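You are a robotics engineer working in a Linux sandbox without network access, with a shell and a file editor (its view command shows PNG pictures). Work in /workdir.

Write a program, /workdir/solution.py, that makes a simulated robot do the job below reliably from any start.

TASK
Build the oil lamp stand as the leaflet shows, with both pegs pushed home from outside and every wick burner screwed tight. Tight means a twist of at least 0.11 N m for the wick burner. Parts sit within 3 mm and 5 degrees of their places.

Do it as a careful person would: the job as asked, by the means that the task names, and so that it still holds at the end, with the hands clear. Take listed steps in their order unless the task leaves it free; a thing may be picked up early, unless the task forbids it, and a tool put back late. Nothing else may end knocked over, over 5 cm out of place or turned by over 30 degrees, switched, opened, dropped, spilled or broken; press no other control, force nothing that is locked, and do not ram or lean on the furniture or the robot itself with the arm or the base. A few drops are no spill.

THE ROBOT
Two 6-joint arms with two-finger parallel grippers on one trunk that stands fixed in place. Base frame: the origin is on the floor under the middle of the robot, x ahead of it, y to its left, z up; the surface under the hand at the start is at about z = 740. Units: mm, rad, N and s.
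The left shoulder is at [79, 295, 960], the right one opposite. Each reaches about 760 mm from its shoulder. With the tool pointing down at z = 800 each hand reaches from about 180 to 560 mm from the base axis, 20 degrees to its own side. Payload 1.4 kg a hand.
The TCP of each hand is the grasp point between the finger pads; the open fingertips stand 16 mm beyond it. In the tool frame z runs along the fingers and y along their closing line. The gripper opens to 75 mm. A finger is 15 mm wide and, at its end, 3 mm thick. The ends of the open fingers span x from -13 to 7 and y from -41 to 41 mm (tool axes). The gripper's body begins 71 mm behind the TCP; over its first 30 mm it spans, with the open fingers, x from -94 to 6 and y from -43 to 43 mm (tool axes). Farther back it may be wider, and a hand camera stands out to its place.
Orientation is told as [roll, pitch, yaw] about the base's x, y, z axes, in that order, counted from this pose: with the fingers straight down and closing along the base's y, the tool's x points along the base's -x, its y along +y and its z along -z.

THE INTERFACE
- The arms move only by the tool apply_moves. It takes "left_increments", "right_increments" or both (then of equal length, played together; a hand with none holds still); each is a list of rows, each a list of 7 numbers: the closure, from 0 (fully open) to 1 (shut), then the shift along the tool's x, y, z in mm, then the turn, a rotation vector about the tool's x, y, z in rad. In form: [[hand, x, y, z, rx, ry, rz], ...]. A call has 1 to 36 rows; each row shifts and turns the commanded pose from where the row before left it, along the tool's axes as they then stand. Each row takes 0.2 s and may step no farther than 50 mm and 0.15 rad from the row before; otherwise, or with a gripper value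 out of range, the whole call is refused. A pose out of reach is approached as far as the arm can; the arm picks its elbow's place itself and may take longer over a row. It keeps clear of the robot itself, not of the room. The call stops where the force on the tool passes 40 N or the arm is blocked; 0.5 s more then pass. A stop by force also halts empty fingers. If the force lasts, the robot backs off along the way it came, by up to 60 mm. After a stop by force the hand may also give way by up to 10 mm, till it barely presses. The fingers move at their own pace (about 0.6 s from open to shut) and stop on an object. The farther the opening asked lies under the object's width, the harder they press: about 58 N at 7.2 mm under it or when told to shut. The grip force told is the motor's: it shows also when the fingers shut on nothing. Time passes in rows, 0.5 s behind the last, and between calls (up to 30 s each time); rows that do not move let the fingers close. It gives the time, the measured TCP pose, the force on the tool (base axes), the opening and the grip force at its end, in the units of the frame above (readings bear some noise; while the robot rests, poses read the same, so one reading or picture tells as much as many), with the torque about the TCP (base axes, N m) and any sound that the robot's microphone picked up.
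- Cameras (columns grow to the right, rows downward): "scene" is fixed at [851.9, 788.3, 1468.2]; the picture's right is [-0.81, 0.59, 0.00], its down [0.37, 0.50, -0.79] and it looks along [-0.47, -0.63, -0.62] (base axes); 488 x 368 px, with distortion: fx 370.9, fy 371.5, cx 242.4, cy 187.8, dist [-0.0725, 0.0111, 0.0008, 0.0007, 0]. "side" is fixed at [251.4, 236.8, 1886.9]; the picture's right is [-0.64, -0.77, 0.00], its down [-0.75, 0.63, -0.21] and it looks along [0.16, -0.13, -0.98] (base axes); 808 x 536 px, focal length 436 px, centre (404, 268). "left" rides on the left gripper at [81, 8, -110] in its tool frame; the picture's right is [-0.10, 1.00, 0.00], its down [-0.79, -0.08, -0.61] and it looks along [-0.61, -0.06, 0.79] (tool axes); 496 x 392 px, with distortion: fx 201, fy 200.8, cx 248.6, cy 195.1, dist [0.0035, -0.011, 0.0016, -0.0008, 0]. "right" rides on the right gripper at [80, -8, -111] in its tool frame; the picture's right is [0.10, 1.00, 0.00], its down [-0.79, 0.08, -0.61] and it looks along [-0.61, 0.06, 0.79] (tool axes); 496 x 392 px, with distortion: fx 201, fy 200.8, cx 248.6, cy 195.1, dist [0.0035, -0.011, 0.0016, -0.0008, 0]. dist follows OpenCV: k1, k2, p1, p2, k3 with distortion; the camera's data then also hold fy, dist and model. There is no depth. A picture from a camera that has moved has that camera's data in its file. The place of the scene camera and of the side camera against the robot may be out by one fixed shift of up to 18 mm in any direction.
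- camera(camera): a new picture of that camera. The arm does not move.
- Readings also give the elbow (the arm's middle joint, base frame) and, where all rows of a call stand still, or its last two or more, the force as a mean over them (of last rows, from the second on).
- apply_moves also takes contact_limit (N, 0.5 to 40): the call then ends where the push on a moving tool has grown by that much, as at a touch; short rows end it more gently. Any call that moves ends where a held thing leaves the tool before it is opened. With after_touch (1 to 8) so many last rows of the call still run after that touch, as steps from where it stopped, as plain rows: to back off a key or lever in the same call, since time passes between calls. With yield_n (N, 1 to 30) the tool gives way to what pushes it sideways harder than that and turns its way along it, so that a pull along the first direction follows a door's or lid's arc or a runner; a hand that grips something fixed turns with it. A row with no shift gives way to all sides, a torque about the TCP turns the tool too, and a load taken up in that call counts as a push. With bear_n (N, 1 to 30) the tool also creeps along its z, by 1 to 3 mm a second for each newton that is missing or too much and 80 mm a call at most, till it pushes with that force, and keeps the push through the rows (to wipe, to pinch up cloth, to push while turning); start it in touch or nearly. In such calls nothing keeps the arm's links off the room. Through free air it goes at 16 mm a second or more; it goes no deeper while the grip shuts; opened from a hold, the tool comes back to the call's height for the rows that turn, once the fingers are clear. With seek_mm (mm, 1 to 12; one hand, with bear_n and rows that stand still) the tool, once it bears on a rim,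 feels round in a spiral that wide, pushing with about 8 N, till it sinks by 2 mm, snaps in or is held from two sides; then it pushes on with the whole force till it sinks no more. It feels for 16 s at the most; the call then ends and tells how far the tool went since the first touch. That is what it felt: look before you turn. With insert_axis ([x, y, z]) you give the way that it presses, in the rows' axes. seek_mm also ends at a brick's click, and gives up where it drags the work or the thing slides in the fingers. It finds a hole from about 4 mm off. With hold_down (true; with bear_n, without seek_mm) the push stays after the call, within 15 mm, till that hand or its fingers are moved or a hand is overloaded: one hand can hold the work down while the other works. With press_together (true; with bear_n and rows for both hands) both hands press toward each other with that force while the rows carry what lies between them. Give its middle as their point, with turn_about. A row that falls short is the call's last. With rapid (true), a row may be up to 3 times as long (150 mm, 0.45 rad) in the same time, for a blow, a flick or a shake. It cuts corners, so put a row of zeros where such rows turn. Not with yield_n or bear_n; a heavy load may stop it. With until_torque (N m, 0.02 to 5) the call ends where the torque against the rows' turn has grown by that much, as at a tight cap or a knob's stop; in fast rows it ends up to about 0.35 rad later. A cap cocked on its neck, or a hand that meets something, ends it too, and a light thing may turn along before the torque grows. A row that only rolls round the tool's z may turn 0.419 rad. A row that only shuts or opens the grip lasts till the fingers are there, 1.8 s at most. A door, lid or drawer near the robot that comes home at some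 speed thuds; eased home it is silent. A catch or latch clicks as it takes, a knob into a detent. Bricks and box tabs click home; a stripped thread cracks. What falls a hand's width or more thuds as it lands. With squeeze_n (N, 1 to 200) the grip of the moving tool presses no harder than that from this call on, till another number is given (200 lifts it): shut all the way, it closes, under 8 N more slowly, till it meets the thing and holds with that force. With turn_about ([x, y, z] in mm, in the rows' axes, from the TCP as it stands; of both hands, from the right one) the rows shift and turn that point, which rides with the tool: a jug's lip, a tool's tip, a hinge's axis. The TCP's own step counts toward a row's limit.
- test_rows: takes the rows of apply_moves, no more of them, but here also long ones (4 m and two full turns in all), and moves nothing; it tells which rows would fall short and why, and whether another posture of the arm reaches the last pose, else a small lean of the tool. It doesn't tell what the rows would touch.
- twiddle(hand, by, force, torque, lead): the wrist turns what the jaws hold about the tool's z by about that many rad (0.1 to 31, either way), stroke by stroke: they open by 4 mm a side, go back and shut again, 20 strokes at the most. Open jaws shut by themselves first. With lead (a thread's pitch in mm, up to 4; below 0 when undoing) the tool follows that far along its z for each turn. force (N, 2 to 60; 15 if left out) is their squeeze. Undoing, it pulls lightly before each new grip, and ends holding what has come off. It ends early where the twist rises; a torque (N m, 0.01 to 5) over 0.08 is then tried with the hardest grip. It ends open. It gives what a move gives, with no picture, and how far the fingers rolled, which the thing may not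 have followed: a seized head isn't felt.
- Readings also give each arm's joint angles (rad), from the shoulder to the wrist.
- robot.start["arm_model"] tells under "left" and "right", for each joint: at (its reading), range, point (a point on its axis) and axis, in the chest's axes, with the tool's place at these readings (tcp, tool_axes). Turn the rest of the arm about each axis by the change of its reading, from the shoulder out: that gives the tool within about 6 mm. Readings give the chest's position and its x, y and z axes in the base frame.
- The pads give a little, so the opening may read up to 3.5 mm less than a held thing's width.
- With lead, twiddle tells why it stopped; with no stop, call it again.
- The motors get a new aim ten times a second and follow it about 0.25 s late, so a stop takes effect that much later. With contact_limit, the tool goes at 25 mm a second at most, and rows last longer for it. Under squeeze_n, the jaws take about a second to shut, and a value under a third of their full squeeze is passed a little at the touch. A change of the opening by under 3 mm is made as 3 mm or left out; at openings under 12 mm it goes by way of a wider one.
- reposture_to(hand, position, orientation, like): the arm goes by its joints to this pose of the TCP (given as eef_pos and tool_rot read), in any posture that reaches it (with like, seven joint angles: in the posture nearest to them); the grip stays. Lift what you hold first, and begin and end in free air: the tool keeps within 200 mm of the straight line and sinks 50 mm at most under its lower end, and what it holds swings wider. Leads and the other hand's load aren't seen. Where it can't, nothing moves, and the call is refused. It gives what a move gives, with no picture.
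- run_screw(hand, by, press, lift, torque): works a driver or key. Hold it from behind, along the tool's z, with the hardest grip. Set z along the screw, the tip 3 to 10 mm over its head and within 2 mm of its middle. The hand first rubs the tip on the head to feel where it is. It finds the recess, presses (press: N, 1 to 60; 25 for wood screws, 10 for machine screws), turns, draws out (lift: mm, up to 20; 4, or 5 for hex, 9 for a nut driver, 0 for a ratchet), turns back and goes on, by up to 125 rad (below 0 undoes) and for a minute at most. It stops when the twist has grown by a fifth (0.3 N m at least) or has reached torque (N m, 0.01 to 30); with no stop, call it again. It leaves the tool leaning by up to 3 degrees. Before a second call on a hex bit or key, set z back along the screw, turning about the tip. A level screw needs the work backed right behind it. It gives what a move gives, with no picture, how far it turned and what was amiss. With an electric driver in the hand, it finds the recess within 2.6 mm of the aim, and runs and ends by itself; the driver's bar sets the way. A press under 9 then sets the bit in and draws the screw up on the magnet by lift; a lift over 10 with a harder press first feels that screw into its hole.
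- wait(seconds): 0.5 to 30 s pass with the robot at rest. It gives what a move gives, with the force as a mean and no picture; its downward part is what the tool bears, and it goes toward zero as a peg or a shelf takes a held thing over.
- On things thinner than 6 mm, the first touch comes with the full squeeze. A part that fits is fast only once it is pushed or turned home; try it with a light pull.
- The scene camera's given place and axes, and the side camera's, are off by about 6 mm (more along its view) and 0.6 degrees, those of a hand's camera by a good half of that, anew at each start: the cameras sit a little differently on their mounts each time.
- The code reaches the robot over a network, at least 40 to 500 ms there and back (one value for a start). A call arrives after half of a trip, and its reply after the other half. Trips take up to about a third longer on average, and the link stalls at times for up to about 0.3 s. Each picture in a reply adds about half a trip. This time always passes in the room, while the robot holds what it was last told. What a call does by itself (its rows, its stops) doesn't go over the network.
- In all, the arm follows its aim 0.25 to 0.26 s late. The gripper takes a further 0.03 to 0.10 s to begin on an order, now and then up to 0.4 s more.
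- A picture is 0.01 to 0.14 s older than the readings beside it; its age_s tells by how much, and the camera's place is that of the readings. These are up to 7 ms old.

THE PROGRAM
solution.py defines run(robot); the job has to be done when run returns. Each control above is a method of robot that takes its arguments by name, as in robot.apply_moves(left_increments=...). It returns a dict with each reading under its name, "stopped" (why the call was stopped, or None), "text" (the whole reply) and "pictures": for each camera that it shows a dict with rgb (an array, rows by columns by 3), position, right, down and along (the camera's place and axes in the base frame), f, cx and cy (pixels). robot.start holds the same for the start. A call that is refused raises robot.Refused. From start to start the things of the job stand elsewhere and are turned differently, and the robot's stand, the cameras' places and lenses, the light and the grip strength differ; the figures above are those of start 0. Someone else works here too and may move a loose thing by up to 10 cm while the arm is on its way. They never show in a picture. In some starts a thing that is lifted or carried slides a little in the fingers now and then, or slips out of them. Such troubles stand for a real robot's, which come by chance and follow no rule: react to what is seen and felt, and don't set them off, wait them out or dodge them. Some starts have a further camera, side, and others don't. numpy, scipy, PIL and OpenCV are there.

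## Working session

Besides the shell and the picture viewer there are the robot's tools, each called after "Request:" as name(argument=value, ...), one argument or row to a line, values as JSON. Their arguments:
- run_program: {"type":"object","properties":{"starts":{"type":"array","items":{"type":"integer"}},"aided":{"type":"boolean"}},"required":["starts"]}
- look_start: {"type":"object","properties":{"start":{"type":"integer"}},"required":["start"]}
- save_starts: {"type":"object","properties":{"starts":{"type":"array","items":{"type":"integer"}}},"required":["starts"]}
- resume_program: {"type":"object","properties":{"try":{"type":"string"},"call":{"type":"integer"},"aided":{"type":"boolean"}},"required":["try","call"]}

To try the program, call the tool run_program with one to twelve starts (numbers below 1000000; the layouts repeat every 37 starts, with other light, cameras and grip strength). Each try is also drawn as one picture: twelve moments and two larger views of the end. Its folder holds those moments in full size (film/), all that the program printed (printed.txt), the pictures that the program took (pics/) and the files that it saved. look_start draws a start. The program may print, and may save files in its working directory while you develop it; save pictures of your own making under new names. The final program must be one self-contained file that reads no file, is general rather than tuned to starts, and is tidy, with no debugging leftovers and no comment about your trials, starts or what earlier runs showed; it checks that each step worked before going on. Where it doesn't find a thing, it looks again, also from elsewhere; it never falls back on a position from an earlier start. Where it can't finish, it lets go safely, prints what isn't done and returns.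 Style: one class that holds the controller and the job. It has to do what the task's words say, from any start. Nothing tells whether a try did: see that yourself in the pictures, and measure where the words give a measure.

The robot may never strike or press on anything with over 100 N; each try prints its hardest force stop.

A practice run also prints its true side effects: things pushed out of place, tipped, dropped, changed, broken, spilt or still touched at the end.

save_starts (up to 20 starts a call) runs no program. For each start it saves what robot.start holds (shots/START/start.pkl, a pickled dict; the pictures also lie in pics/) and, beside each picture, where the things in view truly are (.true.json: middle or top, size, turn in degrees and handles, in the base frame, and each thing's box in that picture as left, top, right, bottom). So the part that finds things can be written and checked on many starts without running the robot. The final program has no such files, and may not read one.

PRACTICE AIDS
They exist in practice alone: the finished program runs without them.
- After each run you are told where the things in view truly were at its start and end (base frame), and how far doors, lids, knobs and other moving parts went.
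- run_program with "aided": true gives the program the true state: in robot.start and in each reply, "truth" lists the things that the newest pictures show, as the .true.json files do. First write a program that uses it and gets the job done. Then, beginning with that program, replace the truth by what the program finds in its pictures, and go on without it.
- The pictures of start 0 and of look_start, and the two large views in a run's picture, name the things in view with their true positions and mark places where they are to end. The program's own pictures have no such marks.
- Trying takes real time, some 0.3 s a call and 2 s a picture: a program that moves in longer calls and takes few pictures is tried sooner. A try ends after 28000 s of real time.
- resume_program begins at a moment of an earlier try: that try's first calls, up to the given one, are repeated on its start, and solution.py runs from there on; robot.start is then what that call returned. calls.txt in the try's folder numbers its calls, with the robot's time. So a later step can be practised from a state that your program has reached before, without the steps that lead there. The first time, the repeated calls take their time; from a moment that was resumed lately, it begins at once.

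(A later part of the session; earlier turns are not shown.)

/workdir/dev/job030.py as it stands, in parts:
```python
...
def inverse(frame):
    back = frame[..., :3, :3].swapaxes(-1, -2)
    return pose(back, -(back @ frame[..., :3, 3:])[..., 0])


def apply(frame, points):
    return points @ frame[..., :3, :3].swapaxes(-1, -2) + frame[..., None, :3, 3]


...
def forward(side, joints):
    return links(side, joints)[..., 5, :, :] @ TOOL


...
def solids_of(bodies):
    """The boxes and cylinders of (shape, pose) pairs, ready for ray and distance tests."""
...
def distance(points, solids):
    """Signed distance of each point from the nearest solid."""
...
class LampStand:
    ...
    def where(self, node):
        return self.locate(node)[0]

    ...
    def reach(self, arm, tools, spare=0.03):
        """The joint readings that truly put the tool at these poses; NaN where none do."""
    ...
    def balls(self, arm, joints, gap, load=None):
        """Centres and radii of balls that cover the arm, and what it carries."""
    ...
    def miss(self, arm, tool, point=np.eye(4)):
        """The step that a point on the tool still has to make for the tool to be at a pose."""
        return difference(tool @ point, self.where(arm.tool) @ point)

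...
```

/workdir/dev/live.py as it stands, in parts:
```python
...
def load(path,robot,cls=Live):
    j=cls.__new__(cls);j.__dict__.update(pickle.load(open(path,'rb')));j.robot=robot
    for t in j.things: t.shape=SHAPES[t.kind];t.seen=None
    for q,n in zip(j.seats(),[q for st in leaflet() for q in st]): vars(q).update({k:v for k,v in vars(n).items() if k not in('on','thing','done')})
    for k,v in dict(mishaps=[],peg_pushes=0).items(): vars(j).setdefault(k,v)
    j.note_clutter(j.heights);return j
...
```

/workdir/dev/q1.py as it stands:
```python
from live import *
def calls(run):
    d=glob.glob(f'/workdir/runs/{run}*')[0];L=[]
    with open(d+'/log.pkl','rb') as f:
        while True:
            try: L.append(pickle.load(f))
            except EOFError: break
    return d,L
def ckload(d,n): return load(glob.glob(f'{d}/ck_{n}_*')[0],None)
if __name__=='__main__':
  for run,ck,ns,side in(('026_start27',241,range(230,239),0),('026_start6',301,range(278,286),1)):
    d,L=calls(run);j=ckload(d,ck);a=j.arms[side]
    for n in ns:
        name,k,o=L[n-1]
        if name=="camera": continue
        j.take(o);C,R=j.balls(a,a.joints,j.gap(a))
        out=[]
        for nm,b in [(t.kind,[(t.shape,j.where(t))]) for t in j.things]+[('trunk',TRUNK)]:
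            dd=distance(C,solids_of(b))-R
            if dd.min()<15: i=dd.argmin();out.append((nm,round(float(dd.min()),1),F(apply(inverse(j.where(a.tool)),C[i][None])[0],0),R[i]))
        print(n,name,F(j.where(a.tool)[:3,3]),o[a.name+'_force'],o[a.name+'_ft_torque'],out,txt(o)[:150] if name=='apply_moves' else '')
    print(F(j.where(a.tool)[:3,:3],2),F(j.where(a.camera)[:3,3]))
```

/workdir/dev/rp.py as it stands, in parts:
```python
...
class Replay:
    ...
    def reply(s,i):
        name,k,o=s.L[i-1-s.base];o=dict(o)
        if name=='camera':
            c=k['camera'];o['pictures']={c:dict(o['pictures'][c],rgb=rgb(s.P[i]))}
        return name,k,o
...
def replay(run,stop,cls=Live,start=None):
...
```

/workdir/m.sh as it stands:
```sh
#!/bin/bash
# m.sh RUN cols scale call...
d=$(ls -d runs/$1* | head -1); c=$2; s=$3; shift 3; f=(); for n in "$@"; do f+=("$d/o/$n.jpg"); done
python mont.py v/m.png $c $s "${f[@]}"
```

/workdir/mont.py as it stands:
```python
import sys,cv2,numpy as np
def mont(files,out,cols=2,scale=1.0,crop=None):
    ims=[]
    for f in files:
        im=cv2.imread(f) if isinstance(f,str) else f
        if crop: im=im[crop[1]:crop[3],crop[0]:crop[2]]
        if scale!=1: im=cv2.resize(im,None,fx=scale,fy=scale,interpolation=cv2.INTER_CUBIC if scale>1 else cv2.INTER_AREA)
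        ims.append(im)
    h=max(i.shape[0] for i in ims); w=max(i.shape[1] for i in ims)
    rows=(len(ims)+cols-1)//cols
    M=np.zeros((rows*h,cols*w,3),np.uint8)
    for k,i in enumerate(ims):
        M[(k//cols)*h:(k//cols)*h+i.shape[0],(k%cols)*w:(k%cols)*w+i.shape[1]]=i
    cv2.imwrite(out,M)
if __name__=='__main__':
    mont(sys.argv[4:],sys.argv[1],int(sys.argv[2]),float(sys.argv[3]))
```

```bash
cd /workdir && grep -v "  relax\| CK " runs/030_start15/ev.txt | awk '$1>=690 && $1<712 || $1>=767 && $1<800' | cut -c1-190; ./m.sh 030_start15 3 0.6 $(ls runs/030_start15/o | sed 's/.jpg//' | sort -n | awk '$1>767 && $1<795' | head -6)
```

```text
 690 1237.2   look r check_load>sight 7/0   load green sup0.60 n107 col0.68 w0.55 step[0.1, -0.1, 0.1, -0.1, -0.2, 0.0]
 691 1237.2   STOP stopped in row 10 (right hand): the held thing left the tool; the commanded pose is now the measured one right joints allow a turn about the tool's z of: [1.92, -2.269] | 
 692 1242.3 SETBACK Setback the arm met something advance>carry_out>insert>travel>follow
 692 1242.3 RECOVER
 693 1243.2   LOSE green[448.0, -237.0, 871.0] let_go
 698 1253.1   look r hunt>peek 11/0  
 700 1258.2   look r hunt>peek 8/1 ['chimney:0.27/0.40/0.31/b0.6'] 
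 702 1263.3   look r hunt>peek 7/2 ['chimney:0.47/0.65/0.26/b0.3'] 
 704 1267.6   look r hunt>peek 8/1 ['chimney:0.32/0.68/0.29/b0.3'] 
 706 1274.6   look r hunt>peek 7/1  
 708 1278.4   look r hunt>peek 7/1  
 710 1281.8   look r hunt>peek 8/0  
 767 1385.5   look l release>sight 8/1  
 767 1385.5   confirm green [-1.9, -0.3, 0.2, -0.3, 1.2, 0.0] [-0.5, 0.2, 0.1, -0.1, 0.1, 0.0]
 767 1385.5 MOVE green[449.0, -297.0, 762.0] right -> seat [460.0, 145.0, 824.0] w 44 tilt 10 80
 770 1400.7   look r check>sight 10/0  
 772 1403.7   look r check>sight 6/1  
 774 1408.4   shut [42.6] [44]
 775 1408.4   look r carry_out>pick 6/1 ['peg:0.56/0.97/0.32/b0.0']  load green sup0.82 n91 col0.70 w0.79 step[-0.2, -0.2, -0.7, 0.2, -0.2, 0.2]
 778 1411.3   look r check_load>sight 7/0   load green sup0.73 n91 col0.70 w0.66 step[0.0, 0.0, -0.1, 0.1, -0.2, 0.0]
 782 1423.4   look r check_load>sight 5/0   load green sup0.80 n91 col0.00 w0.77 step[0.5, 0.2, 0.4, -0.2, 0.6, -0.0]
 789 1431.4   look r check_load>sight 5/0   load green sup0.85 n31 col0.03 w0.85 step[0.4, 0.1, -0.2, 0.0, 0.0, 0.0]
 792 1434.5   look r check_load>sight 4/0   load green sup0.88 n51 col0.10 w0.88 step[0.2, 0.1, 0.4, -0.1, 0.7, 0.0]
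 799 1443.9   tap rim 12 [-0.6, 1.5, 14.1] [0.9, -1.5, 10.5, -0.3, -0.5, 0.0] up 0
```

View /workdir/v/m.png

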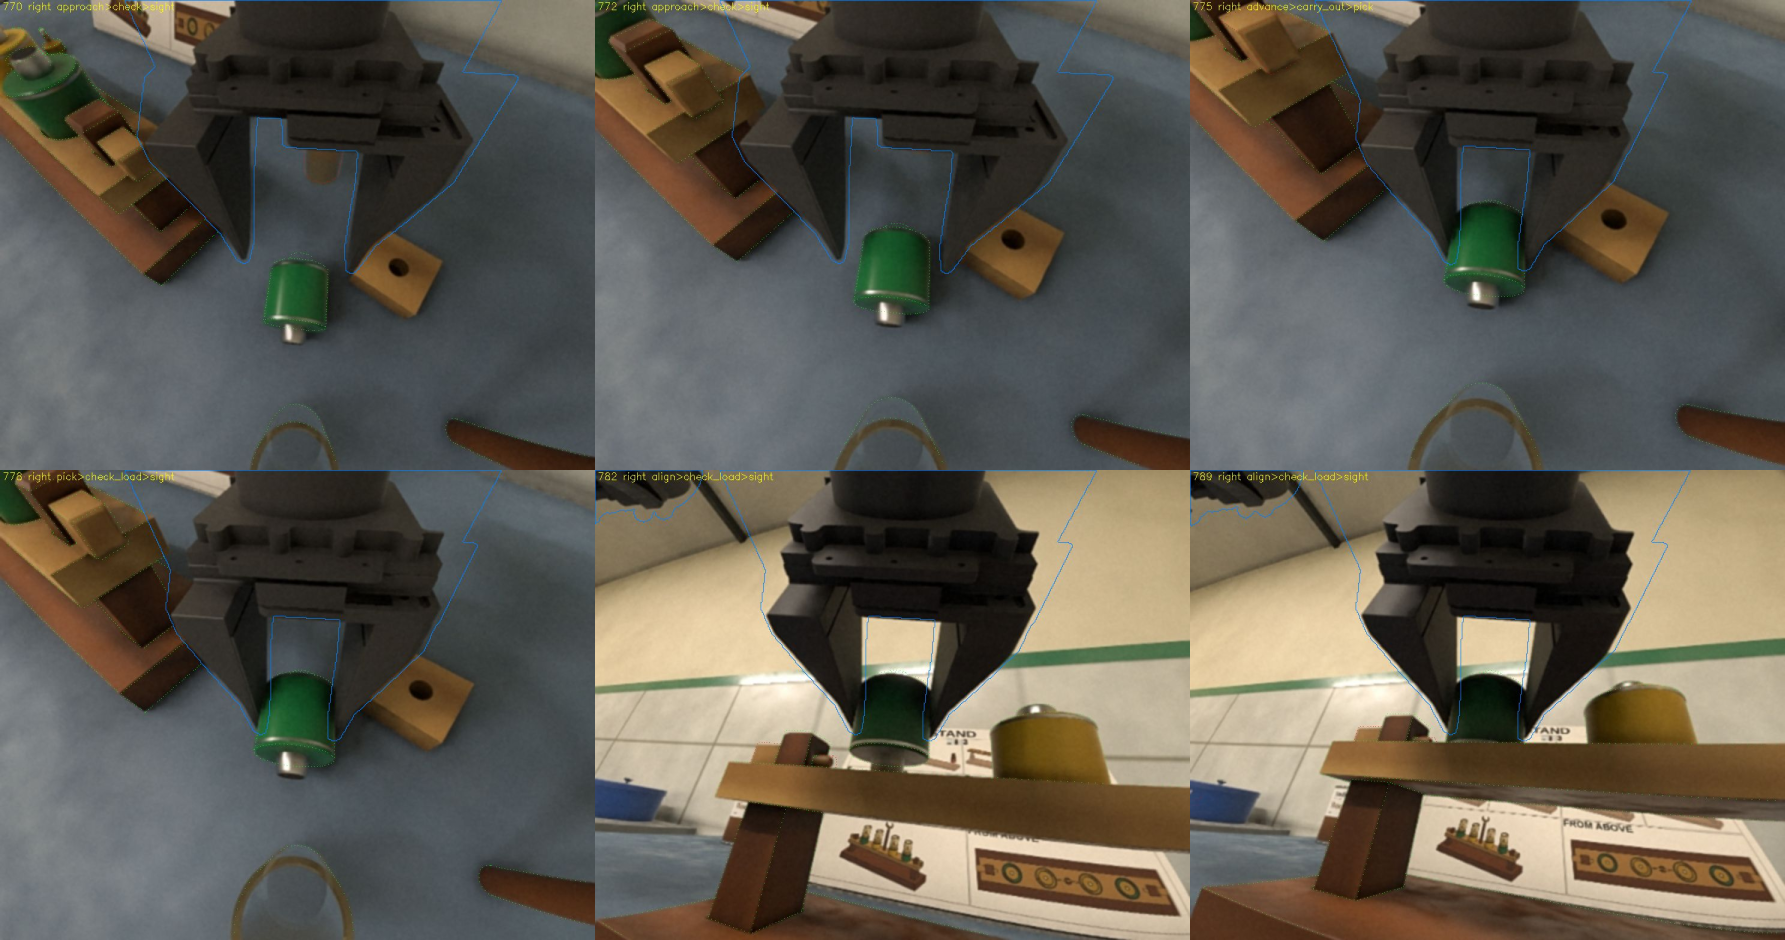

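```bash
cd /workdir && grep -v "  relax\| CK " runs/030_start6/ev.txt | awk '$1>=1228 && $1<1260' | cut -c1-190; python mont.py v/m.png 2 0.85 runs/030_start27/o/{298,301}.jpg runs/030_start6/o/{1238,$(ls runs/030_start6/o | sed 's/.jpg//' | sort -n | tail -1)}.jpg
```

```text
1228 2585.5   look l release>sight 12/5 ['burner:0.47/0.05/0.43/b0.0', 'burner:0.48/0.00/0.50/b0.0', 'chimney:0.50/0.77/0.39/b0.0', 'burner:0.41/0.01/0.42/b0.0', 'burner:0.53/0.06/0.50/b0.0'
1228 2585.5   confirm chimney [0.1, 0.6, -0.2, 0.7, -0.4, 0.0] [0.1, 0.4, 0.0, 0.1, -0.1, 0.0]
1228 2585.5 MOVE finial[568.0, -130.0, 740.0] right -> seat [467.0, -26.0, 825.0] w 14 tilt 30 30
1232 2602.7   look r check>sight 9/2 ['burner:0.53/0.15/0.48/b0.0', 'burner:0.51/0.14/0.46/b0.0'] 
1234 2605.9   look r check>sight 9/2 ['burner:0.46/0.08/0.43/b0.0', 'burner:0.56/0.15/0.48/b0.0'] 
1237 2611.8   shut [12.8] [14]
1238 2611.8   look r carry_out>pick 10/3 ['burner:0.55/0.10/0.54/b0.0', 'burner:0.53/0.07/0.52/b0.0', 'burner:0.59/0.13/0.54/b0.0']  load finial sup0.88 n119 col0.92 w0.42 step[0.7, 0.8, -0.
1240 2614.5   look r check_load>sight 9/3 ['burner:0.52/0.07/0.48/b0.0', 'burner:0.45/0.12/0.48/b0.0', 'burner:0.48/0.17/0.49/b0.0']  load finial sup0.84 n116 col0.88 w0.29 step[-0.0, 0.4, -
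1243 2621.3   look r check_load>sight 8/1 ['burner:0.50/0.25/0.44/b0.0']  load finial sup0.70 n116 col0.98 w0.38 step[-0.0, 0.2, -0.1, -0.2, 0.1, 0.1]
1248 2628.2   look r check_load>sight 7/1 ['burner:0.51/0.25/0.48/b0.0']  load finial sup0.72 n116 col0.96 w0.34 step[0.0, 0.2, -0.1, -0.2, 0.1, 0.1]
1258 2651.2   look r check_load>sight 9/2 ['burner:0.46/0.17/0.47/b0.0', 'burner:0.35/0.39/0.31/b0.0']  load finial sup0.76 n89 col0.97 w0.53 step[-0.3, -0.4, 0.4, -0.0, 0.0, 0.0]
1258 2651.2 SETBACK Setback out of the right arm's reach advance>carry_out>insert>enter>align>settle>glide>through
1258 2651.2 RECOVER
```

View /workdir/v/m.png

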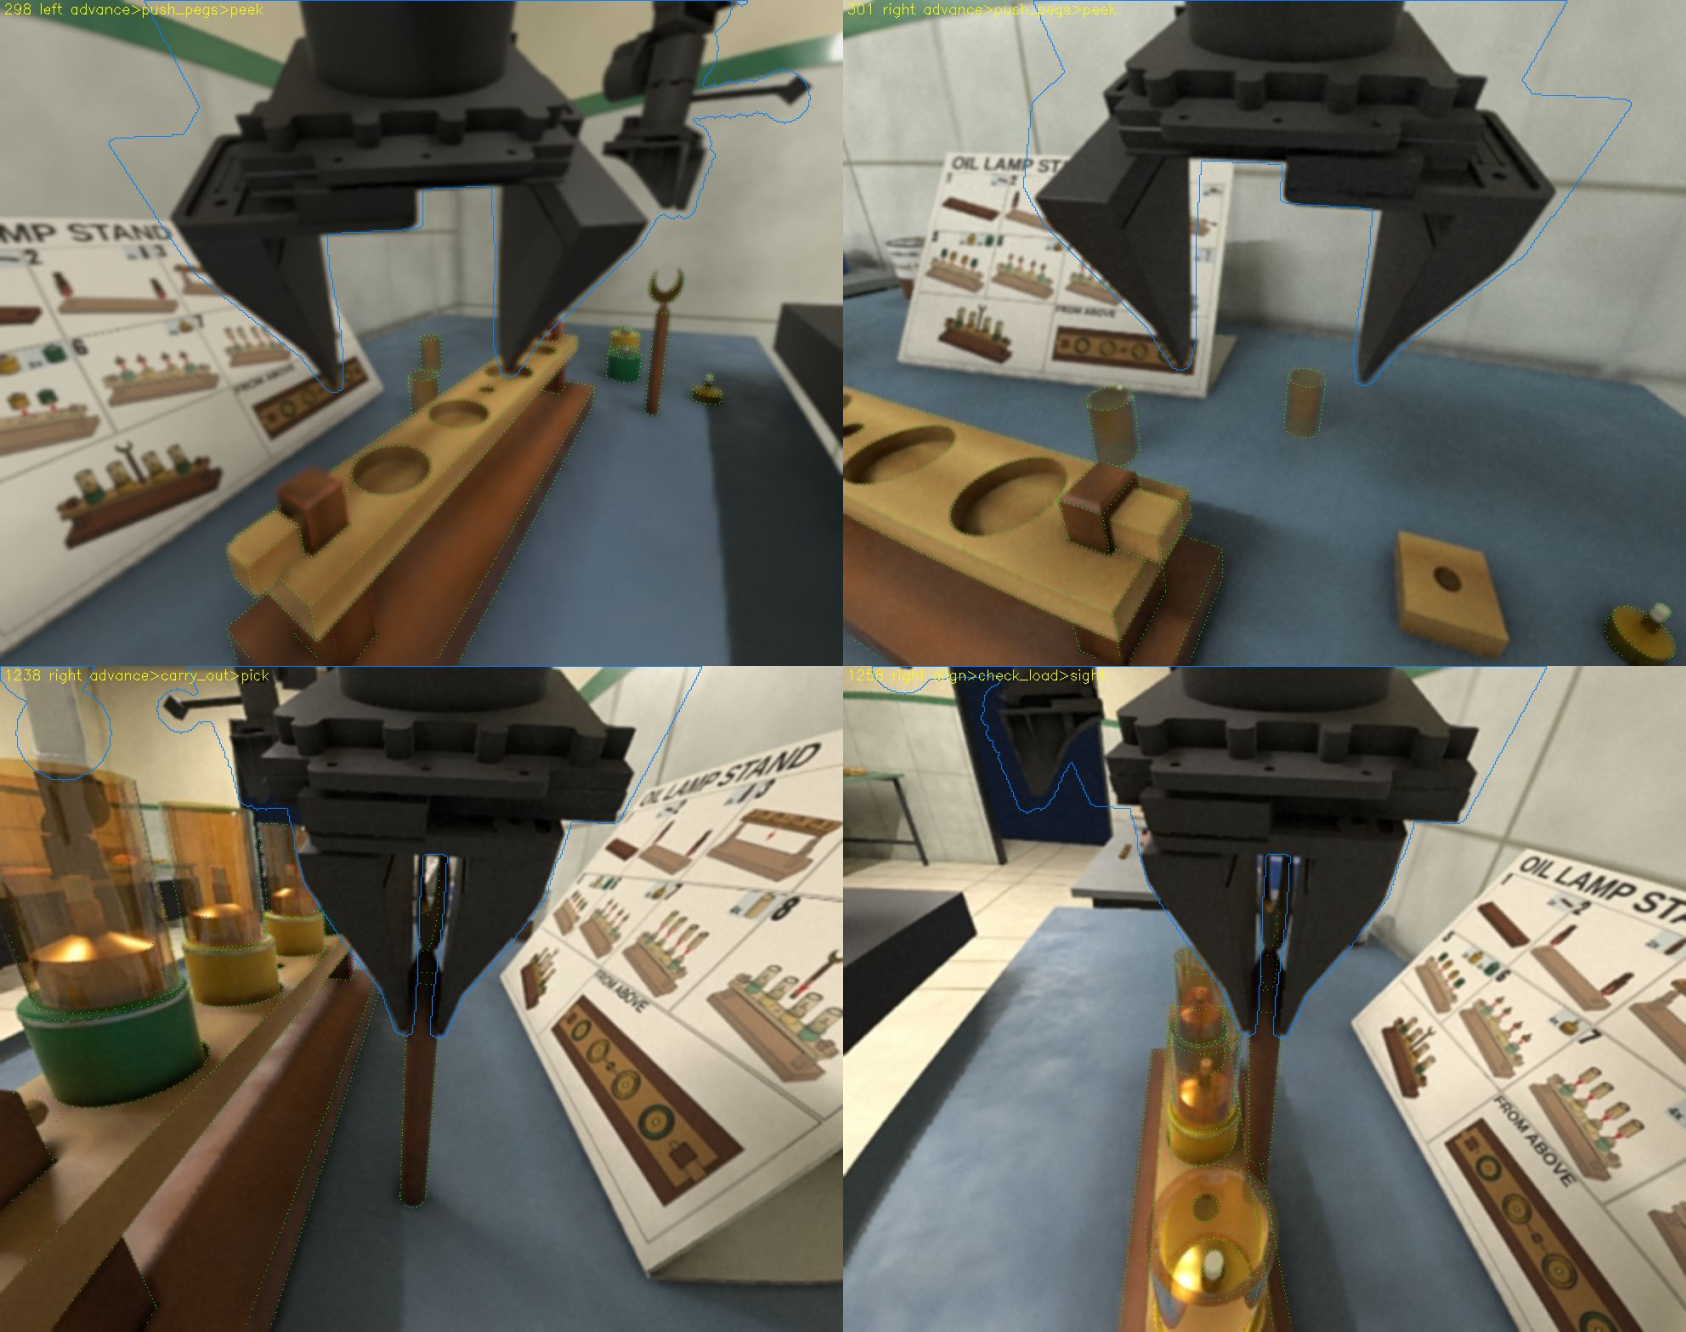

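```bash
cd /workdir && grep "  relax" runs/030_start6/ev.txt | awk '$1>=1228 && $1<1262' | cut -c1-190; cat > /tmp/a.py <<'EOF'
from rp import *
class L2(Live):
    def glide(s,a,tool,*r,**k):
        print(s.robot.i,'glide to',F(tool[:3,3]),'joints',F(s.reach(a,tool,0),2),'now',F(a.joints,2),'load',F(a.load.frame[:3,3]) if a.load else '', F(Rotation.from_matrix(a.load.frame[:3,:3]).as_rotvec()*57.3) if a.load else '')
        super().glide(a,tool,*r,**k);print('    miss',F(s.miss(a,tool)*[1,1,1,57,57,57]),txt(s.reading)[:200])
j=replay('030_start6',1259,L2)
EOF
./py /tmp/a.py 2>&1 | tail -32
```

```text
1229 2593.9   relax l follow [-6.0, -12.0, 9.0, 11.0, -10.0, -7.0]
1241 2620.4   relax r follow [6.0, -35.0, 18.0, -23.0, 9.0, 12.0]
1250 2640.8   relax r follow [8.0, 23.0, -25.0, 123.0, 9.0, 7.0]
1252 2643.9   relax r follow [7.0, -22.0, 6.0, 117.0, 8.0, 8.0]
1254 2647.1   relax r follow [7.0, 1.0, -9.0, 127.0, 4.0, 8.0]
1256 2650.2   relax r follow [5.0, -2.0, -17.0, 108.0, -5.0, 3.0]
1258 2651.2   relax l let_go [-1.0, -1.0, -5.0, 1.0, 0.0, 0.0]
1259 2654.7   relax r let_go [2.0, -10.0, 46.0, 35.0, -3.0, -0.0]
1260 2655.7   relax l let_go [0.0, -6.0, -2.0, -1.0, 1.0, 0.0]
1261 2656.6   relax r let_go [0.0, -3.0, 7.0, -0.0, -4.0, 1.0]
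1232 glide to [567.2, -140.3, 868.7] joints [0.23, 0.96, 0.85, 1.09, 1.08, -1.13] now [0.2, 0.94, 0.76, 1.22, 1.08, -1.17] load  
    miss [-1.1, 1.3, -1.6, -0.1, 0.2, 0.2] right joints allow a turn about the tool's z of: [0.698, -0.873]
1234 glide to [567.9, -134.3, 858.3] joints [0.24, 0.97, 0.87, 1.05, 1.08, -1.12] now [0.23, 0.96, 0.85, 1.09, 1.08, -1.13] load  
    miss [-1.5, 0.3, -1.7, -0.1, 0.4, 0.2] right joints allow a turn about the tool's z of: [1.047, -0.873]
1235 glide to [567.9, -134.3, 858.3] joints [0.24, 0.97, 0.87, 1.05, 1.08, -1.12] now [0.24, 0.97, 0.87, 1.05, 1.08, -1.12] load  
    miss [0.4, 0.3, 0.5, 0.1, -0.2, -0.1] right joints allow a turn about the tool's z of: [0.698, -0.873]
1238 glide to [567.0, -134.2, 872.9] joints [0.24, 0.98, 0.8, 1.12, 1.08, -1.12] now [0.24, 0.98, 0.86, 1.06, 1.08, -1.12] load [54.4, -0.6, 105.3] [-19.7, -149.0, 4.9]
    miss [-2.2, 1.5, -0.8, -0.2, 0.5, 0.3] right joints allow a turn about the tool's z of: [0.524, -0.873]
1243 glide to [464.2, -34.0, 959.1] joints [0.53, 0.55, 1.2, 0.94, 1.22, -0.62] now [0.53, 0.58, 1.13, 1.0, 1.22, -0.63] load [51.7, -0.3, 107.0] [-20.1, -149.1, 5.1]
    miss [0.6, 2.1, 4.5, 0.5, -0.9, 0.0] right joints allow a turn about the tool's z of: [2.793, -1.396]
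1244 glide to [464.2, -34.0, 959.1] joints [0.53, 0.55, 1.2, 0.94, 1.22, -0.62] now [0.53, 0.56, 1.2, 0.95, 1.22, -0.63] load [51.7, -0.3, 107.0] [-20.1, -149.1, 5.1]
    miss [1.8, -1.0, 4.0, 0.5, -0.6, -0.1] right joints allow a turn about the tool's z of: [2.793, -1.396]
1245 glide to [464.2, -34.0, 959.1] joints [0.53, 0.55, 1.2, 0.94, 1.22, -0.62] now [0.53, 0.56, 1.2, 0.94, 1.22, -0.62] load [51.7, -0.3, 107.0] [-20.1, -149.1, 5.1]
    miss [-0.1, 0.9, 3.3, 0.3, -0.4, 0.1] right joints allow a turn about the tool's z of: [2.793, -1.396]
1246 glide to [464.2, -34.0, 959.1] joints [0.53, 0.55, 1.2, 0.94, 1.22, -0.62] now [0.53, 0.56, 1.2, 0.94, 1.22, -0.62] load [51.7, -0.3, 107.0] [-20.1, -149.1, 5.1]
    miss [1.0, -1.6, 0.8, 0.1, -0.1, -0.2] right joints allow a turn about the tool's z of: [2.793, -1.396]
1248 glide to [465.5, -29.2, 969.9] joints [0.6, 0.95, 0.42, 1.52, 1.41, -0.6] now [0.53, 0.55, 1.2, 0.94, 1.22, -0.62] load [28.0, -0.0, 126.3] [-22.5, -164.6, 2.7]
    miss [-26.3, -16.1, -6.1, -4.4, 6.1, 0.0] 
1251 glide to [465.5, -29.2, 969.9] joints [0.6, 0.95, 0.42, 1.52, 1.41, -0.6] now [0.6, 0.94, 0.43, 1.39, 1.41, -0.6] load [28.0, -0.0, 126.3] [-22.5, -164.6, 2.7]
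    miss [-23.1, -13.7, 15.2, -2.4, 3.4, 0.0] 
1253 glide to [465.5, -29.2, 969.9] joints [0.6, 0.95, 0.42, 1.52, 1.41, -0.6] now [0.6, 0.98, 0.43, 1.4, 1.41, -0.6] load [28.0, -0.0, 126.3] [-22.5, -164.6, 2.7]
    miss [-24.7, -15.9, -23.8, -5.4, 7.9, -0.0] 
1255 glide to [465.5, -29.2, 969.9] joints [0.6, 0.95, 0.42, 1.52, 1.41, -0.6] now [0.6, 0.91, 0.42, 1.4, 1.42, -0.6] load [28.0, -0.0, 126.3] [-22.5, -164.6, 2.7]
    miss [-21.4, -14.1, 6.3, -2.9, 4.2, -0.1] 
1258 glide to [467.9, -22.7, 968.0] joints [nan, nan, nan, nan, nan, nan] now [0.6, 0.96, 0.42, 1.38, 1.41, -0.6] load [26.0, 0.4, 124.7] [-22.5, -166.1, 2.7]
Setback: out of the right arm's reach
```

```bash
cd /workdir && grep -v "  look\|  relax\| CK \|stroke\|sink\|feel\|rail \[\|press\|PUSH\|tap\|RECOVER" runs/030_start27/ev.txt | cut -c1-170 | awk '$1>441' | tail -52; python - <<'EOF'
import json
T=json.load(open('/workdir/shots/27/pics/000_scene.true.json'))
print(T.keys());print(T['things'][3]);print([(t['name'][:14],t['centre'][:2]) for t in T['things']])
EOF
```

```text
 679 1425.5 MOVE green[528.0, 415.0, 740.0] left -> seat [403.0, 120.0, 825.0] w 44 tilt 10 10
 688 1449.1   shut [42.9] [44]
 730 1511.0   confirm green [-1.6, -1.8, -1.7, 0.0, -0.1, 0.0] [-0.8, 0.0, -0.4, -0.2, -0.3, 0.0]
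 730 1511.0 MOVE yellow[461.0, 250.0, 740.0] left -> seat [403.0, 43.0, 825.0] w 44 tilt 10 10
 739 1529.5   shut [42.9] [44]
 764 1568.8   confirm yellow [-2.0, -1.0, -0.6, 0.4, 0.7, -0.0] [-0.7, -0.4, 0.2, 0.2, -0.1, 0.0]
 764 1568.8 MOVE burner[486.0, -499.0, 740.0] right -> seat [401.0, -53.0, 873.0] w 30 tilt 10 10
 773 1593.7   shut [29.0] [30]
 793 1624.3   confirm burner [-0.6, -1.7, 6.4, 0.1, -0.7, 0.0] [-0.5, -0.8, 7.0, 0.4, -0.5, 0.0]
 793 1624.3 SCREW burner[402.0, -53.0, 874.0]
 793 1624.3   grip right tilt 0 [8.12, 5.76]
 868 1848.3 MOVE burner[409.0, 442.0, 740.0] left -> seat [403.0, 43.0, 873.0] w 30 tilt 10 10
 877 1870.7   shut [29.0] [30]
 895 1900.4   confirm burner [-0.3, -0.5, 5.1, 0.2, -0.3, 0.0] [-0.0, -0.2, 5.7, 0.1, -0.1, 0.0]
 895 1900.4 SCREW burner[403.0, 43.0, 873.0]
 895 1900.4   grip left tilt 0 [6.81, 4.45]
 984 2147.2 MOVE burner[234.0, -343.0, 740.0] right -> seat [402.0, -128.0, 873.0] w 30 tilt 0 0
 995 2174.8   shut [29.0] [30]
1017 2210.7   confirm burner [0.2, -0.6, 5.5, -0.3, -0.2, 0.0] [0.0, -0.2, 6.0, -0.0, -0.1, 0.0]
1017 2210.7 SCREW burner[402.0, -128.0, 873.0]
1017 2210.7   grip right tilt 0 [7.85, 5.5]
1087 2404.8 MOVE burner[180.0, 156.0, 740.0] left -> seat [404.0, 120.0, 872.0] w 30 tilt 10 10
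1092 2420.3   LOSE burner[180.0, 156.0, 740.0] check
1092 2420.3 SETBACK Setback the burner is not where it was advance>carry_out>pick>approach>check
1126 2522.4   missing ['burner']
1126 2522.4 SETBACK Setback the burner is not found advance
1146 2584.0   missing []
1146 2584.0 MOVE burner[179.0, 156.0, 740.0] right -> seat [404.0, 120.0, 872.0] w 30 tilt 30 30
1159 2604.7 SETBACK Setback the hand does not get to the burner advance>carry_out>pick>approach
1162 2609.7   missing []
1162 2609.7 MOVE burner[179.0, 156.0, 740.0] left -> seat [404.0, 120.0, 872.0] w 30 tilt 10 10
1166 2627.9   LOSE burner[179.0, 156.0, 740.0] check
1166 2627.9 SETBACK Setback the burner is not where it was advance>carry_out>pick>approach>check
1175 2651.6   missing []
1175 2651.6 MOVE burner[179.0, 156.0, 740.0] right -> seat [404.0, 120.0, 872.0] w 30 tilt 30 30
1188 2680.7 SETBACK Setback the hand does not get to the burner advance>carry_out>pick>approach
1191 2685.3   missing []
1191 2685.3 MOVE burner[179.0, 156.0, 740.0] left -> seat [404.0, 120.0, 872.0] w 30 tilt 10 10
1195 2703.5   LOSE burner[179.0, 156.0, 740.0] check
1195 2703.5 SETBACK Setback the burner is not where it was advance>carry_out>pick>approach>check
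1228 2812.2   missing ['burner']
1228 2812.2 SETBACK Setback the burner is not found advance
1261 2915.8   missing ['burner']
1261 2915.8 SETBACK Setback the burner is not found advance
1266 2927.6   missing []
1266 2927.6 MOVE burner[180.0, 157.0, 740.0] right -> seat [404.0, 120.0, 872.0] w 30 tilt 30 30
1279 2946.8 SETBACK Setback the hand does not get to the burner advance>carry_out>pick>approach
1282 2951.4   missing []
1282 2951.4 MOVE burner[179.0, 156.0, 740.0] left -> seat [404.0, 120.0, 872.0] w 30 tilt 10 10
1286 2970.7   LOSE burner[179.0, 156.0, 740.0] check
1286 2970.7 SETBACK Setback the burner is not where it was advance>carry_out>pick>approach>check
1290 2983.0 END ['burner', 'chimney', 'chimney', 'chimney', 'chimney', 'finial']
dict_keys(['time_s', 'things'])
{'name': 'locking peg', 'centre': [212.0, -50.0, 748.0], 'size': [16.0, 16.0, 52.0], 'yaw': -75.0, 'tilt': 90, 'foot_top_z': [740.0, 756.0], 'box': [278, 137, 291, 149]}
[('lamp stand bas', [401.0, -47.0]), ('lamp rail', [300.0, -20.0]), ('stand post', [316.0, 224.0]), ('locking peg', [212.0, -50.0]), ('stand post', [397.0, -314.0]), ('locking peg', [229.0, -229.0]), ('green oil lamp', [525.0, 415.0]), ('glass chimney', [283.0, 304.0]), ('yellow oil lam', [458.0, 250.0]), ('glass chimney', [378.0, 328.0]), ('yellow oil lam', [346.0, -500.0]), ('glass chimney', [622.0, -275.0]), ('green oil lamp', [332.0, -379.0]), ('glass chimney', [524.0, -120.0]), ('crescent finia', [288.0, -270.0]), ('wick burner', [404.0, 445.0])]
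```

```bash
cd /workdir && grep -v " CK " runs/030_start27/ev.txt | awk '$1>=1087 && $1<1093 || $1>=1146 && $1<1160' | cut -c1-190; ./m.sh 030_start27 2 0.8 $(ls runs/030_start27/o | sed 's/.jpg//' | sort -n | awk '$1>1087 && $1<1093 || $1>1146 && $1<1160' | head -4)
```

```text
1087 2404.8 MOVE burner[180.0, 156.0, 740.0] left -> seat [404.0, 120.0, 872.0] w 30 tilt 10 10
1090 2416.8   look l check>sight 11/0  
1092 2420.3   look l check>sight 5/1 ['burner:0.00/0.00/0.07/b0.4'] 
1092 2420.3   LOSE burner[180.0, 156.0, 740.0] check
1092 2420.3 SETBACK Setback the burner is not where it was advance>carry_out>pick>approach>check
1092 2420.3 RECOVER
1092 2420.3   relax l let_go [11.0, 15.0, 6.0, -7.0, -11.0, 14.0]
1146 2584.0   look r hunt>peek 7/0  
1146 2584.0   missing []
1146 2584.0 MOVE burner[179.0, 156.0, 740.0] right -> seat [404.0, 120.0, 872.0] w 30 tilt 30 30
1148 2591.6   look r check>sight 7/1 ['peg:0.43/0.88/0.36/b0.0'] 
1150 2594.7   look r check>sight 5/0  
1151 2596.7   relax r follow [39.0, 71.0, 26.0, -94.0, -17.0, 45.0]
1153 2597.7   look r check>sight 4/0  
1154 2599.8   relax r follow [46.0, 87.0, 21.0, -107.0, -15.0, 46.0]
1156 2601.7   relax r follow [46.0, 85.0, 25.0, -111.0, -16.0, 48.0]
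1158 2603.7   relax r follow [45.0, 86.0, 25.0, -111.0, -16.0, 48.0]
1159 2604.7 SETBACK Setback the hand does not get to the burner advance>carry_out>pick>approach
1159 2604.7 RECOVER
1159 2604.7   relax l let_go [-0.0, -7.0, -1.0, 13.0, -7.0, -7.0]
```

View /workdir/v/m.png

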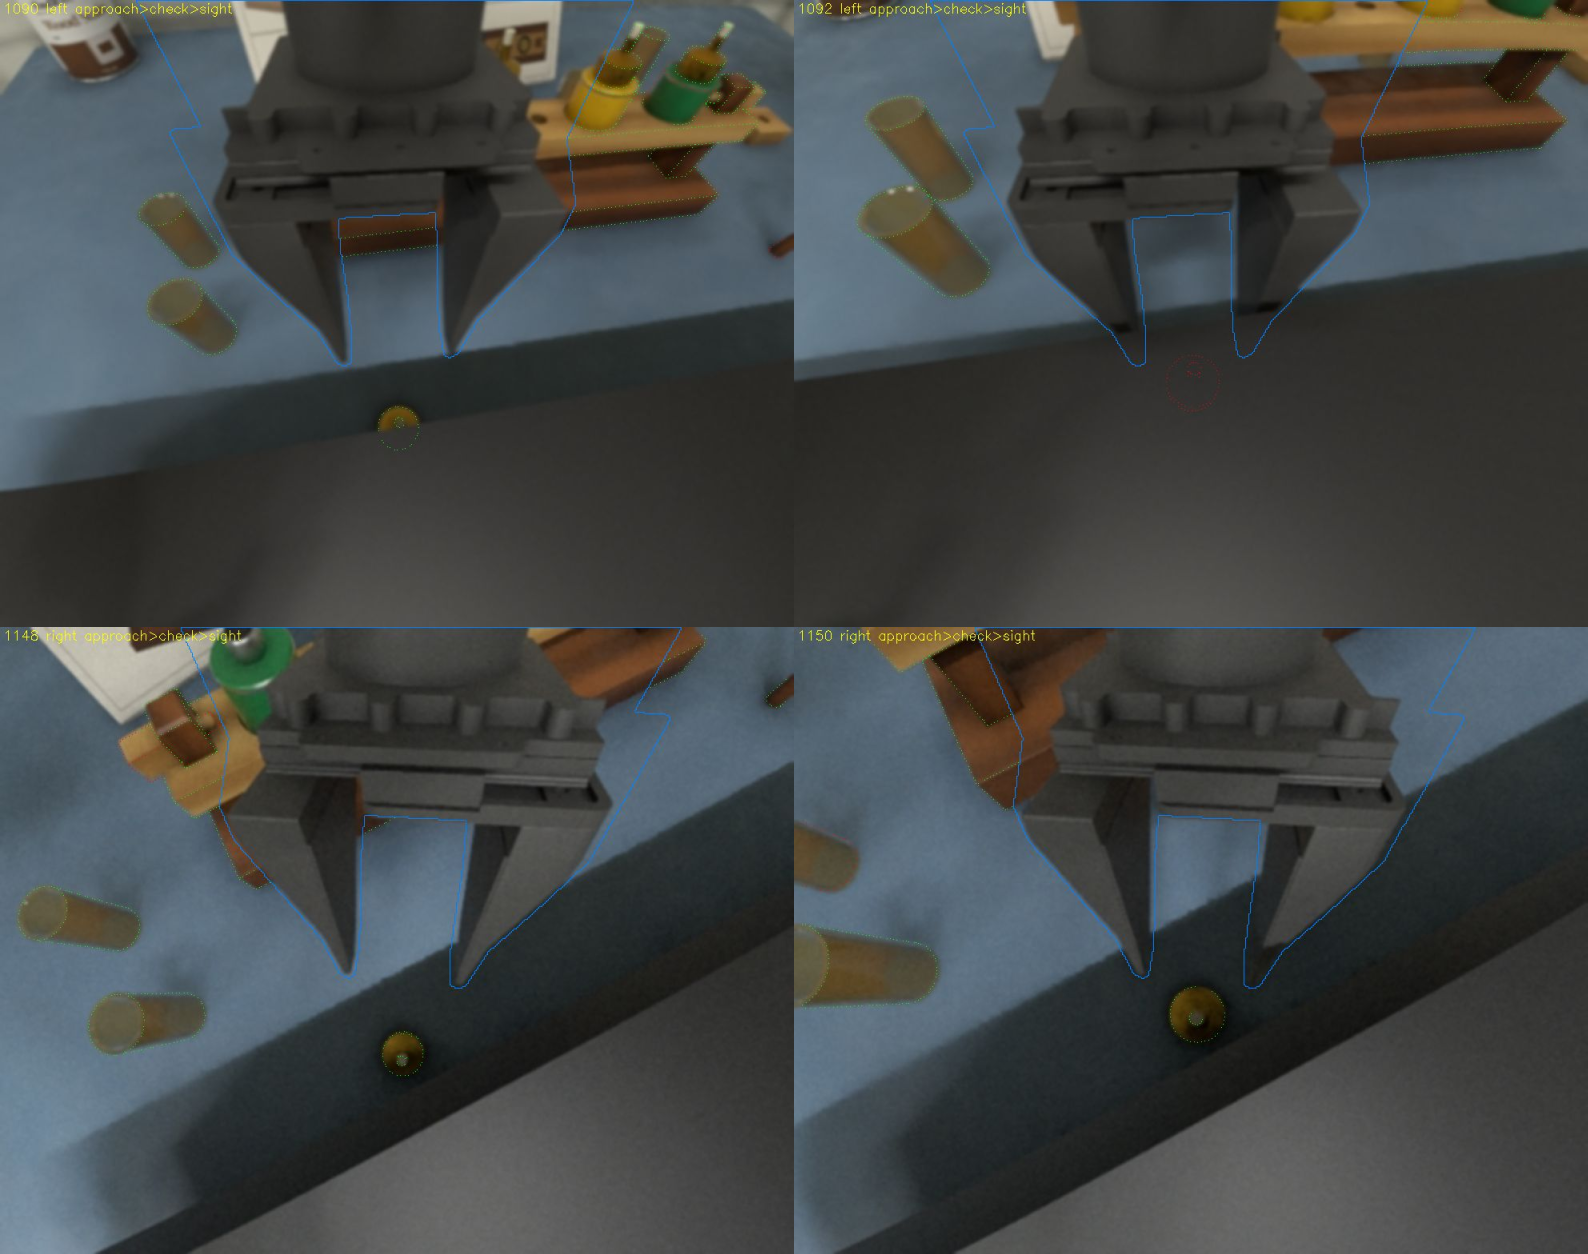

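```bash
cd /workdir && cat > /tmp/a.py <<'EOF'
from rp import *
class L2(Live):
    def glide(s,a,tool,*r,**k):
        q=s.reach(a,tool,0);T=forward(a.side,q)
        def near(q):
            P=apply(forward(a.side,q),HAND_BALLS[:,:3]);d=distance(P,solids_of([SHELF]))-HAND_BALLS[:,3];i=d.argmin();return round(d[i],1),HAND_BALLS[i].tolist(),F(P[i],0)
        print(s.robot.i,'glide to',F(tool[:3,3]),'read',F(T[:3,3]),'axes',F(T[:3,:3].T,2),'joints',F(q,2),near(q))
        super().glide(a,tool,*r,**k);print('    miss',F(s.miss(a,tool)*[1,1,1,57,57,57]),near(a.joints),F(forward(a.side,a.joints)[:3,3]),[txt(s.robot.reply(i)[2])[:300] for i in(s.robot.i-1,)],s.reading[a.name+'_force'])
        C,R=s.balls(a,a.joints,s.gap(a));d=distance(C,solids_of([SHELF]))-R;i=np.argsort(d)[:3];print('    true',F(d[i]),F(apply(inverse(s.where(a.tool)),C[i]),0),F(C[i],0))
j=replay('030_start27',1156,L2)
EOF
./py /tmp/a.py 2>&1 | tail -32
```

```text
1148 glide to [200.9, 142.1, 796.4] read [191.5, 153.6, 803.8] axes [[-0.73, 0.46, 0.51], [0.56, 0.83, 0.06], [-0.4, 0.33, -0.86]] joints [1.03, 0.87, 1.5, 0.69, 1.04, 1.63] (np.float64(26.7), [-6, -32, -75, 13], [208.0, 100.0, 863.0])
    miss [-2.0, 0.4, -1.2, -0.0, 0.1, 0.1] (np.float64(28.1), [-6, -32, -75, 13], [209.0, 99.0, 864.0]) [193.0, 153.1, 805.0] ['taken'] [0.0, 0.3, 2.2]
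    true [10.0, 11.6, 13.1] [[6.0, -27.0, 14.0], [6.0, -24.0, 14.0], [6.0, -27.0, 6.0]] [[178.0, 126.0, 788.0], [179.0, 129.0, 788.0], [181.0, 123.0, 795.0]]
1150 glide to [186.9, 151.1, 767.8] read [175.3, 163.8, 776.1] axes [[-0.73, 0.45, 0.52], [0.56, 0.83, 0.06], [-0.4, 0.33, -0.85]] joints [1.07, 0.93, 1.51, 0.59, 1.03, 1.67] (np.float64(11.0), [-6, -32, -75, 13], [192.0, 110.0, 835.0])
    miss [-13.1, 6.7, -23.4, 0.1, 0.2, 0.3] (np.float64(24.1), [-6, -32, -75, 13], [205.0, 103.0, 858.0]) [189.0, 156.8, 799.1] ["right hand out of reach, approached as far as the arm can: row 3 (row 3: the arm would meet the robot's body; short by 3.0 mm and 0.0 rad) | right joints allow a turn about the tool's z of: [0.0, -1.047]"] [0.1, -1.0, 0.7]
    true [10.3, 10.9, 12.0] [[6.0, -27.0, 6.0], [6.0, -27.0, 14.0], [6.0, -24.0, 14.0]] [[178.0, 126.0, 789.0], [175.0, 129.0, 782.0], [177.0, 131.0, 782.0]]
1153 glide to [181.9, 154.2, 757.5] read [170.4, 167.1, 765.9] axes [[-0.73, 0.45, 0.52], [0.56, 0.83, 0.06], [-0.4, 0.33, -0.85]] joints [1.08, 0.96, 1.51, 0.55, 1.04, 1.69] (np.float64(6.1), [-6, -32, -75, 13], [187.0, 113.0, 825.0])
    miss [-15.8, 8.4, -28.9, 0.2, 0.2, 0.6] (np.float64(21.6), [-6, -32, -75, 13], [203.0, 104.0, 854.0]) [186.8, 158.2, 794.3] ["right hand out of reach, approached as far as the arm can: row 3 (row 3: the arm would meet the robot's body; short by 6.0 mm and 0.0 rad) | right joints allow a turn about the tool's z of: [0.0, -1.047]"] [0.2, -0.5, -0.3]
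    true [9.7, 10.9, 11.3] [[6.0, -27.0, 6.0], [6.0, -28.0, -3.0], [6.0, -24.0, 6.0]] [[176.0, 128.0, 784.0], [179.0, 124.0, 792.0], [178.0, 130.0, 784.0]]
1155 glide to [181.9, 154.2, 757.5] read [170.4, 167.0, 765.9] axes [[-0.73, 0.45, 0.52], [0.56, 0.83, 0.06], [-0.4, 0.33, -0.85]] joints [1.08, 0.96, 1.51, 0.55, 1.04, 1.69] (np.float64(6.1), [-6, -32, -75, 13], [187.0, 113.0, 825.0])
```

```bash
cd /workdir && grep "  look" runs/030_start2/ev.txt | awk '$1>=922 && $1<948' | cut -c1-190;  grep "  look" runs/030_start6/ev.txt | awk '$1>=1089 && $1<1123' | cut -c1-220; python mont.py v/m.png 2 0.85 runs/030_start2/o/{926,956}.jpg runs/030_start6/o/{1093,1023}.jpg
```

```text
 924 1826.0   look r check>sight 7/1 ['peg:0.41/0.99/0.44/b0.0'] 
 926 1828.7   look r check>sight 4/1 ['chimney:0.46/0.85/0.43/b0.1'] 
 931 1837.6   look r hunt>peek 8/0  
 933 1843.2   look r hunt>peek 5/3 ['peg:0.36/0.99/0.27/b0.0', 'burner:0.61/0.16/0.63/b0.0'] 
 935 1847.5   look r hunt>peek 6/1  
 937 1854.2   look r hunt>peek 3/0  
 939 1859.5   look r hunt>peek 5/0  
 941 1865.0   look r check>sight 7/0  
 943 1867.7   look r check>sight 4/0  
 945 1870.4   look r check>sight 3/0  
1091 2306.0   look l check>sight 12/1 ['burner:0.36/0.00/0.50/b0.0'] 
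1093 2309.1   look l check>sight 9/2 ['chimney:0.35/1.00/0.39/b0.0', 'chimney:0.51/0.80/0.43/b0.2'] 
1098 2319.7   look l hunt>peek 3/0  
1100 2325.9   look l hunt>peek 6/0  
1102 2331.7   look l hunt>peek 4/0  
1105 2342.6   look r hunt>peek 4/1 ['peg:0.49/0.97/0.23/b0.0'] 
1108 2353.9   look l hunt>peek 0/0  
1111 2366.0   look r hunt>peek 5/0  
1113 2373.2   look r hunt>peek 0/0  
1116 2384.9   look r hunt>peek 7/1 ['burner:0.39/0.10/0.39/b0.0'] 
1120 2399.7   look l hunt>peek 0/0  
1122 2405.4   look l hunt>peek 4/0  
```

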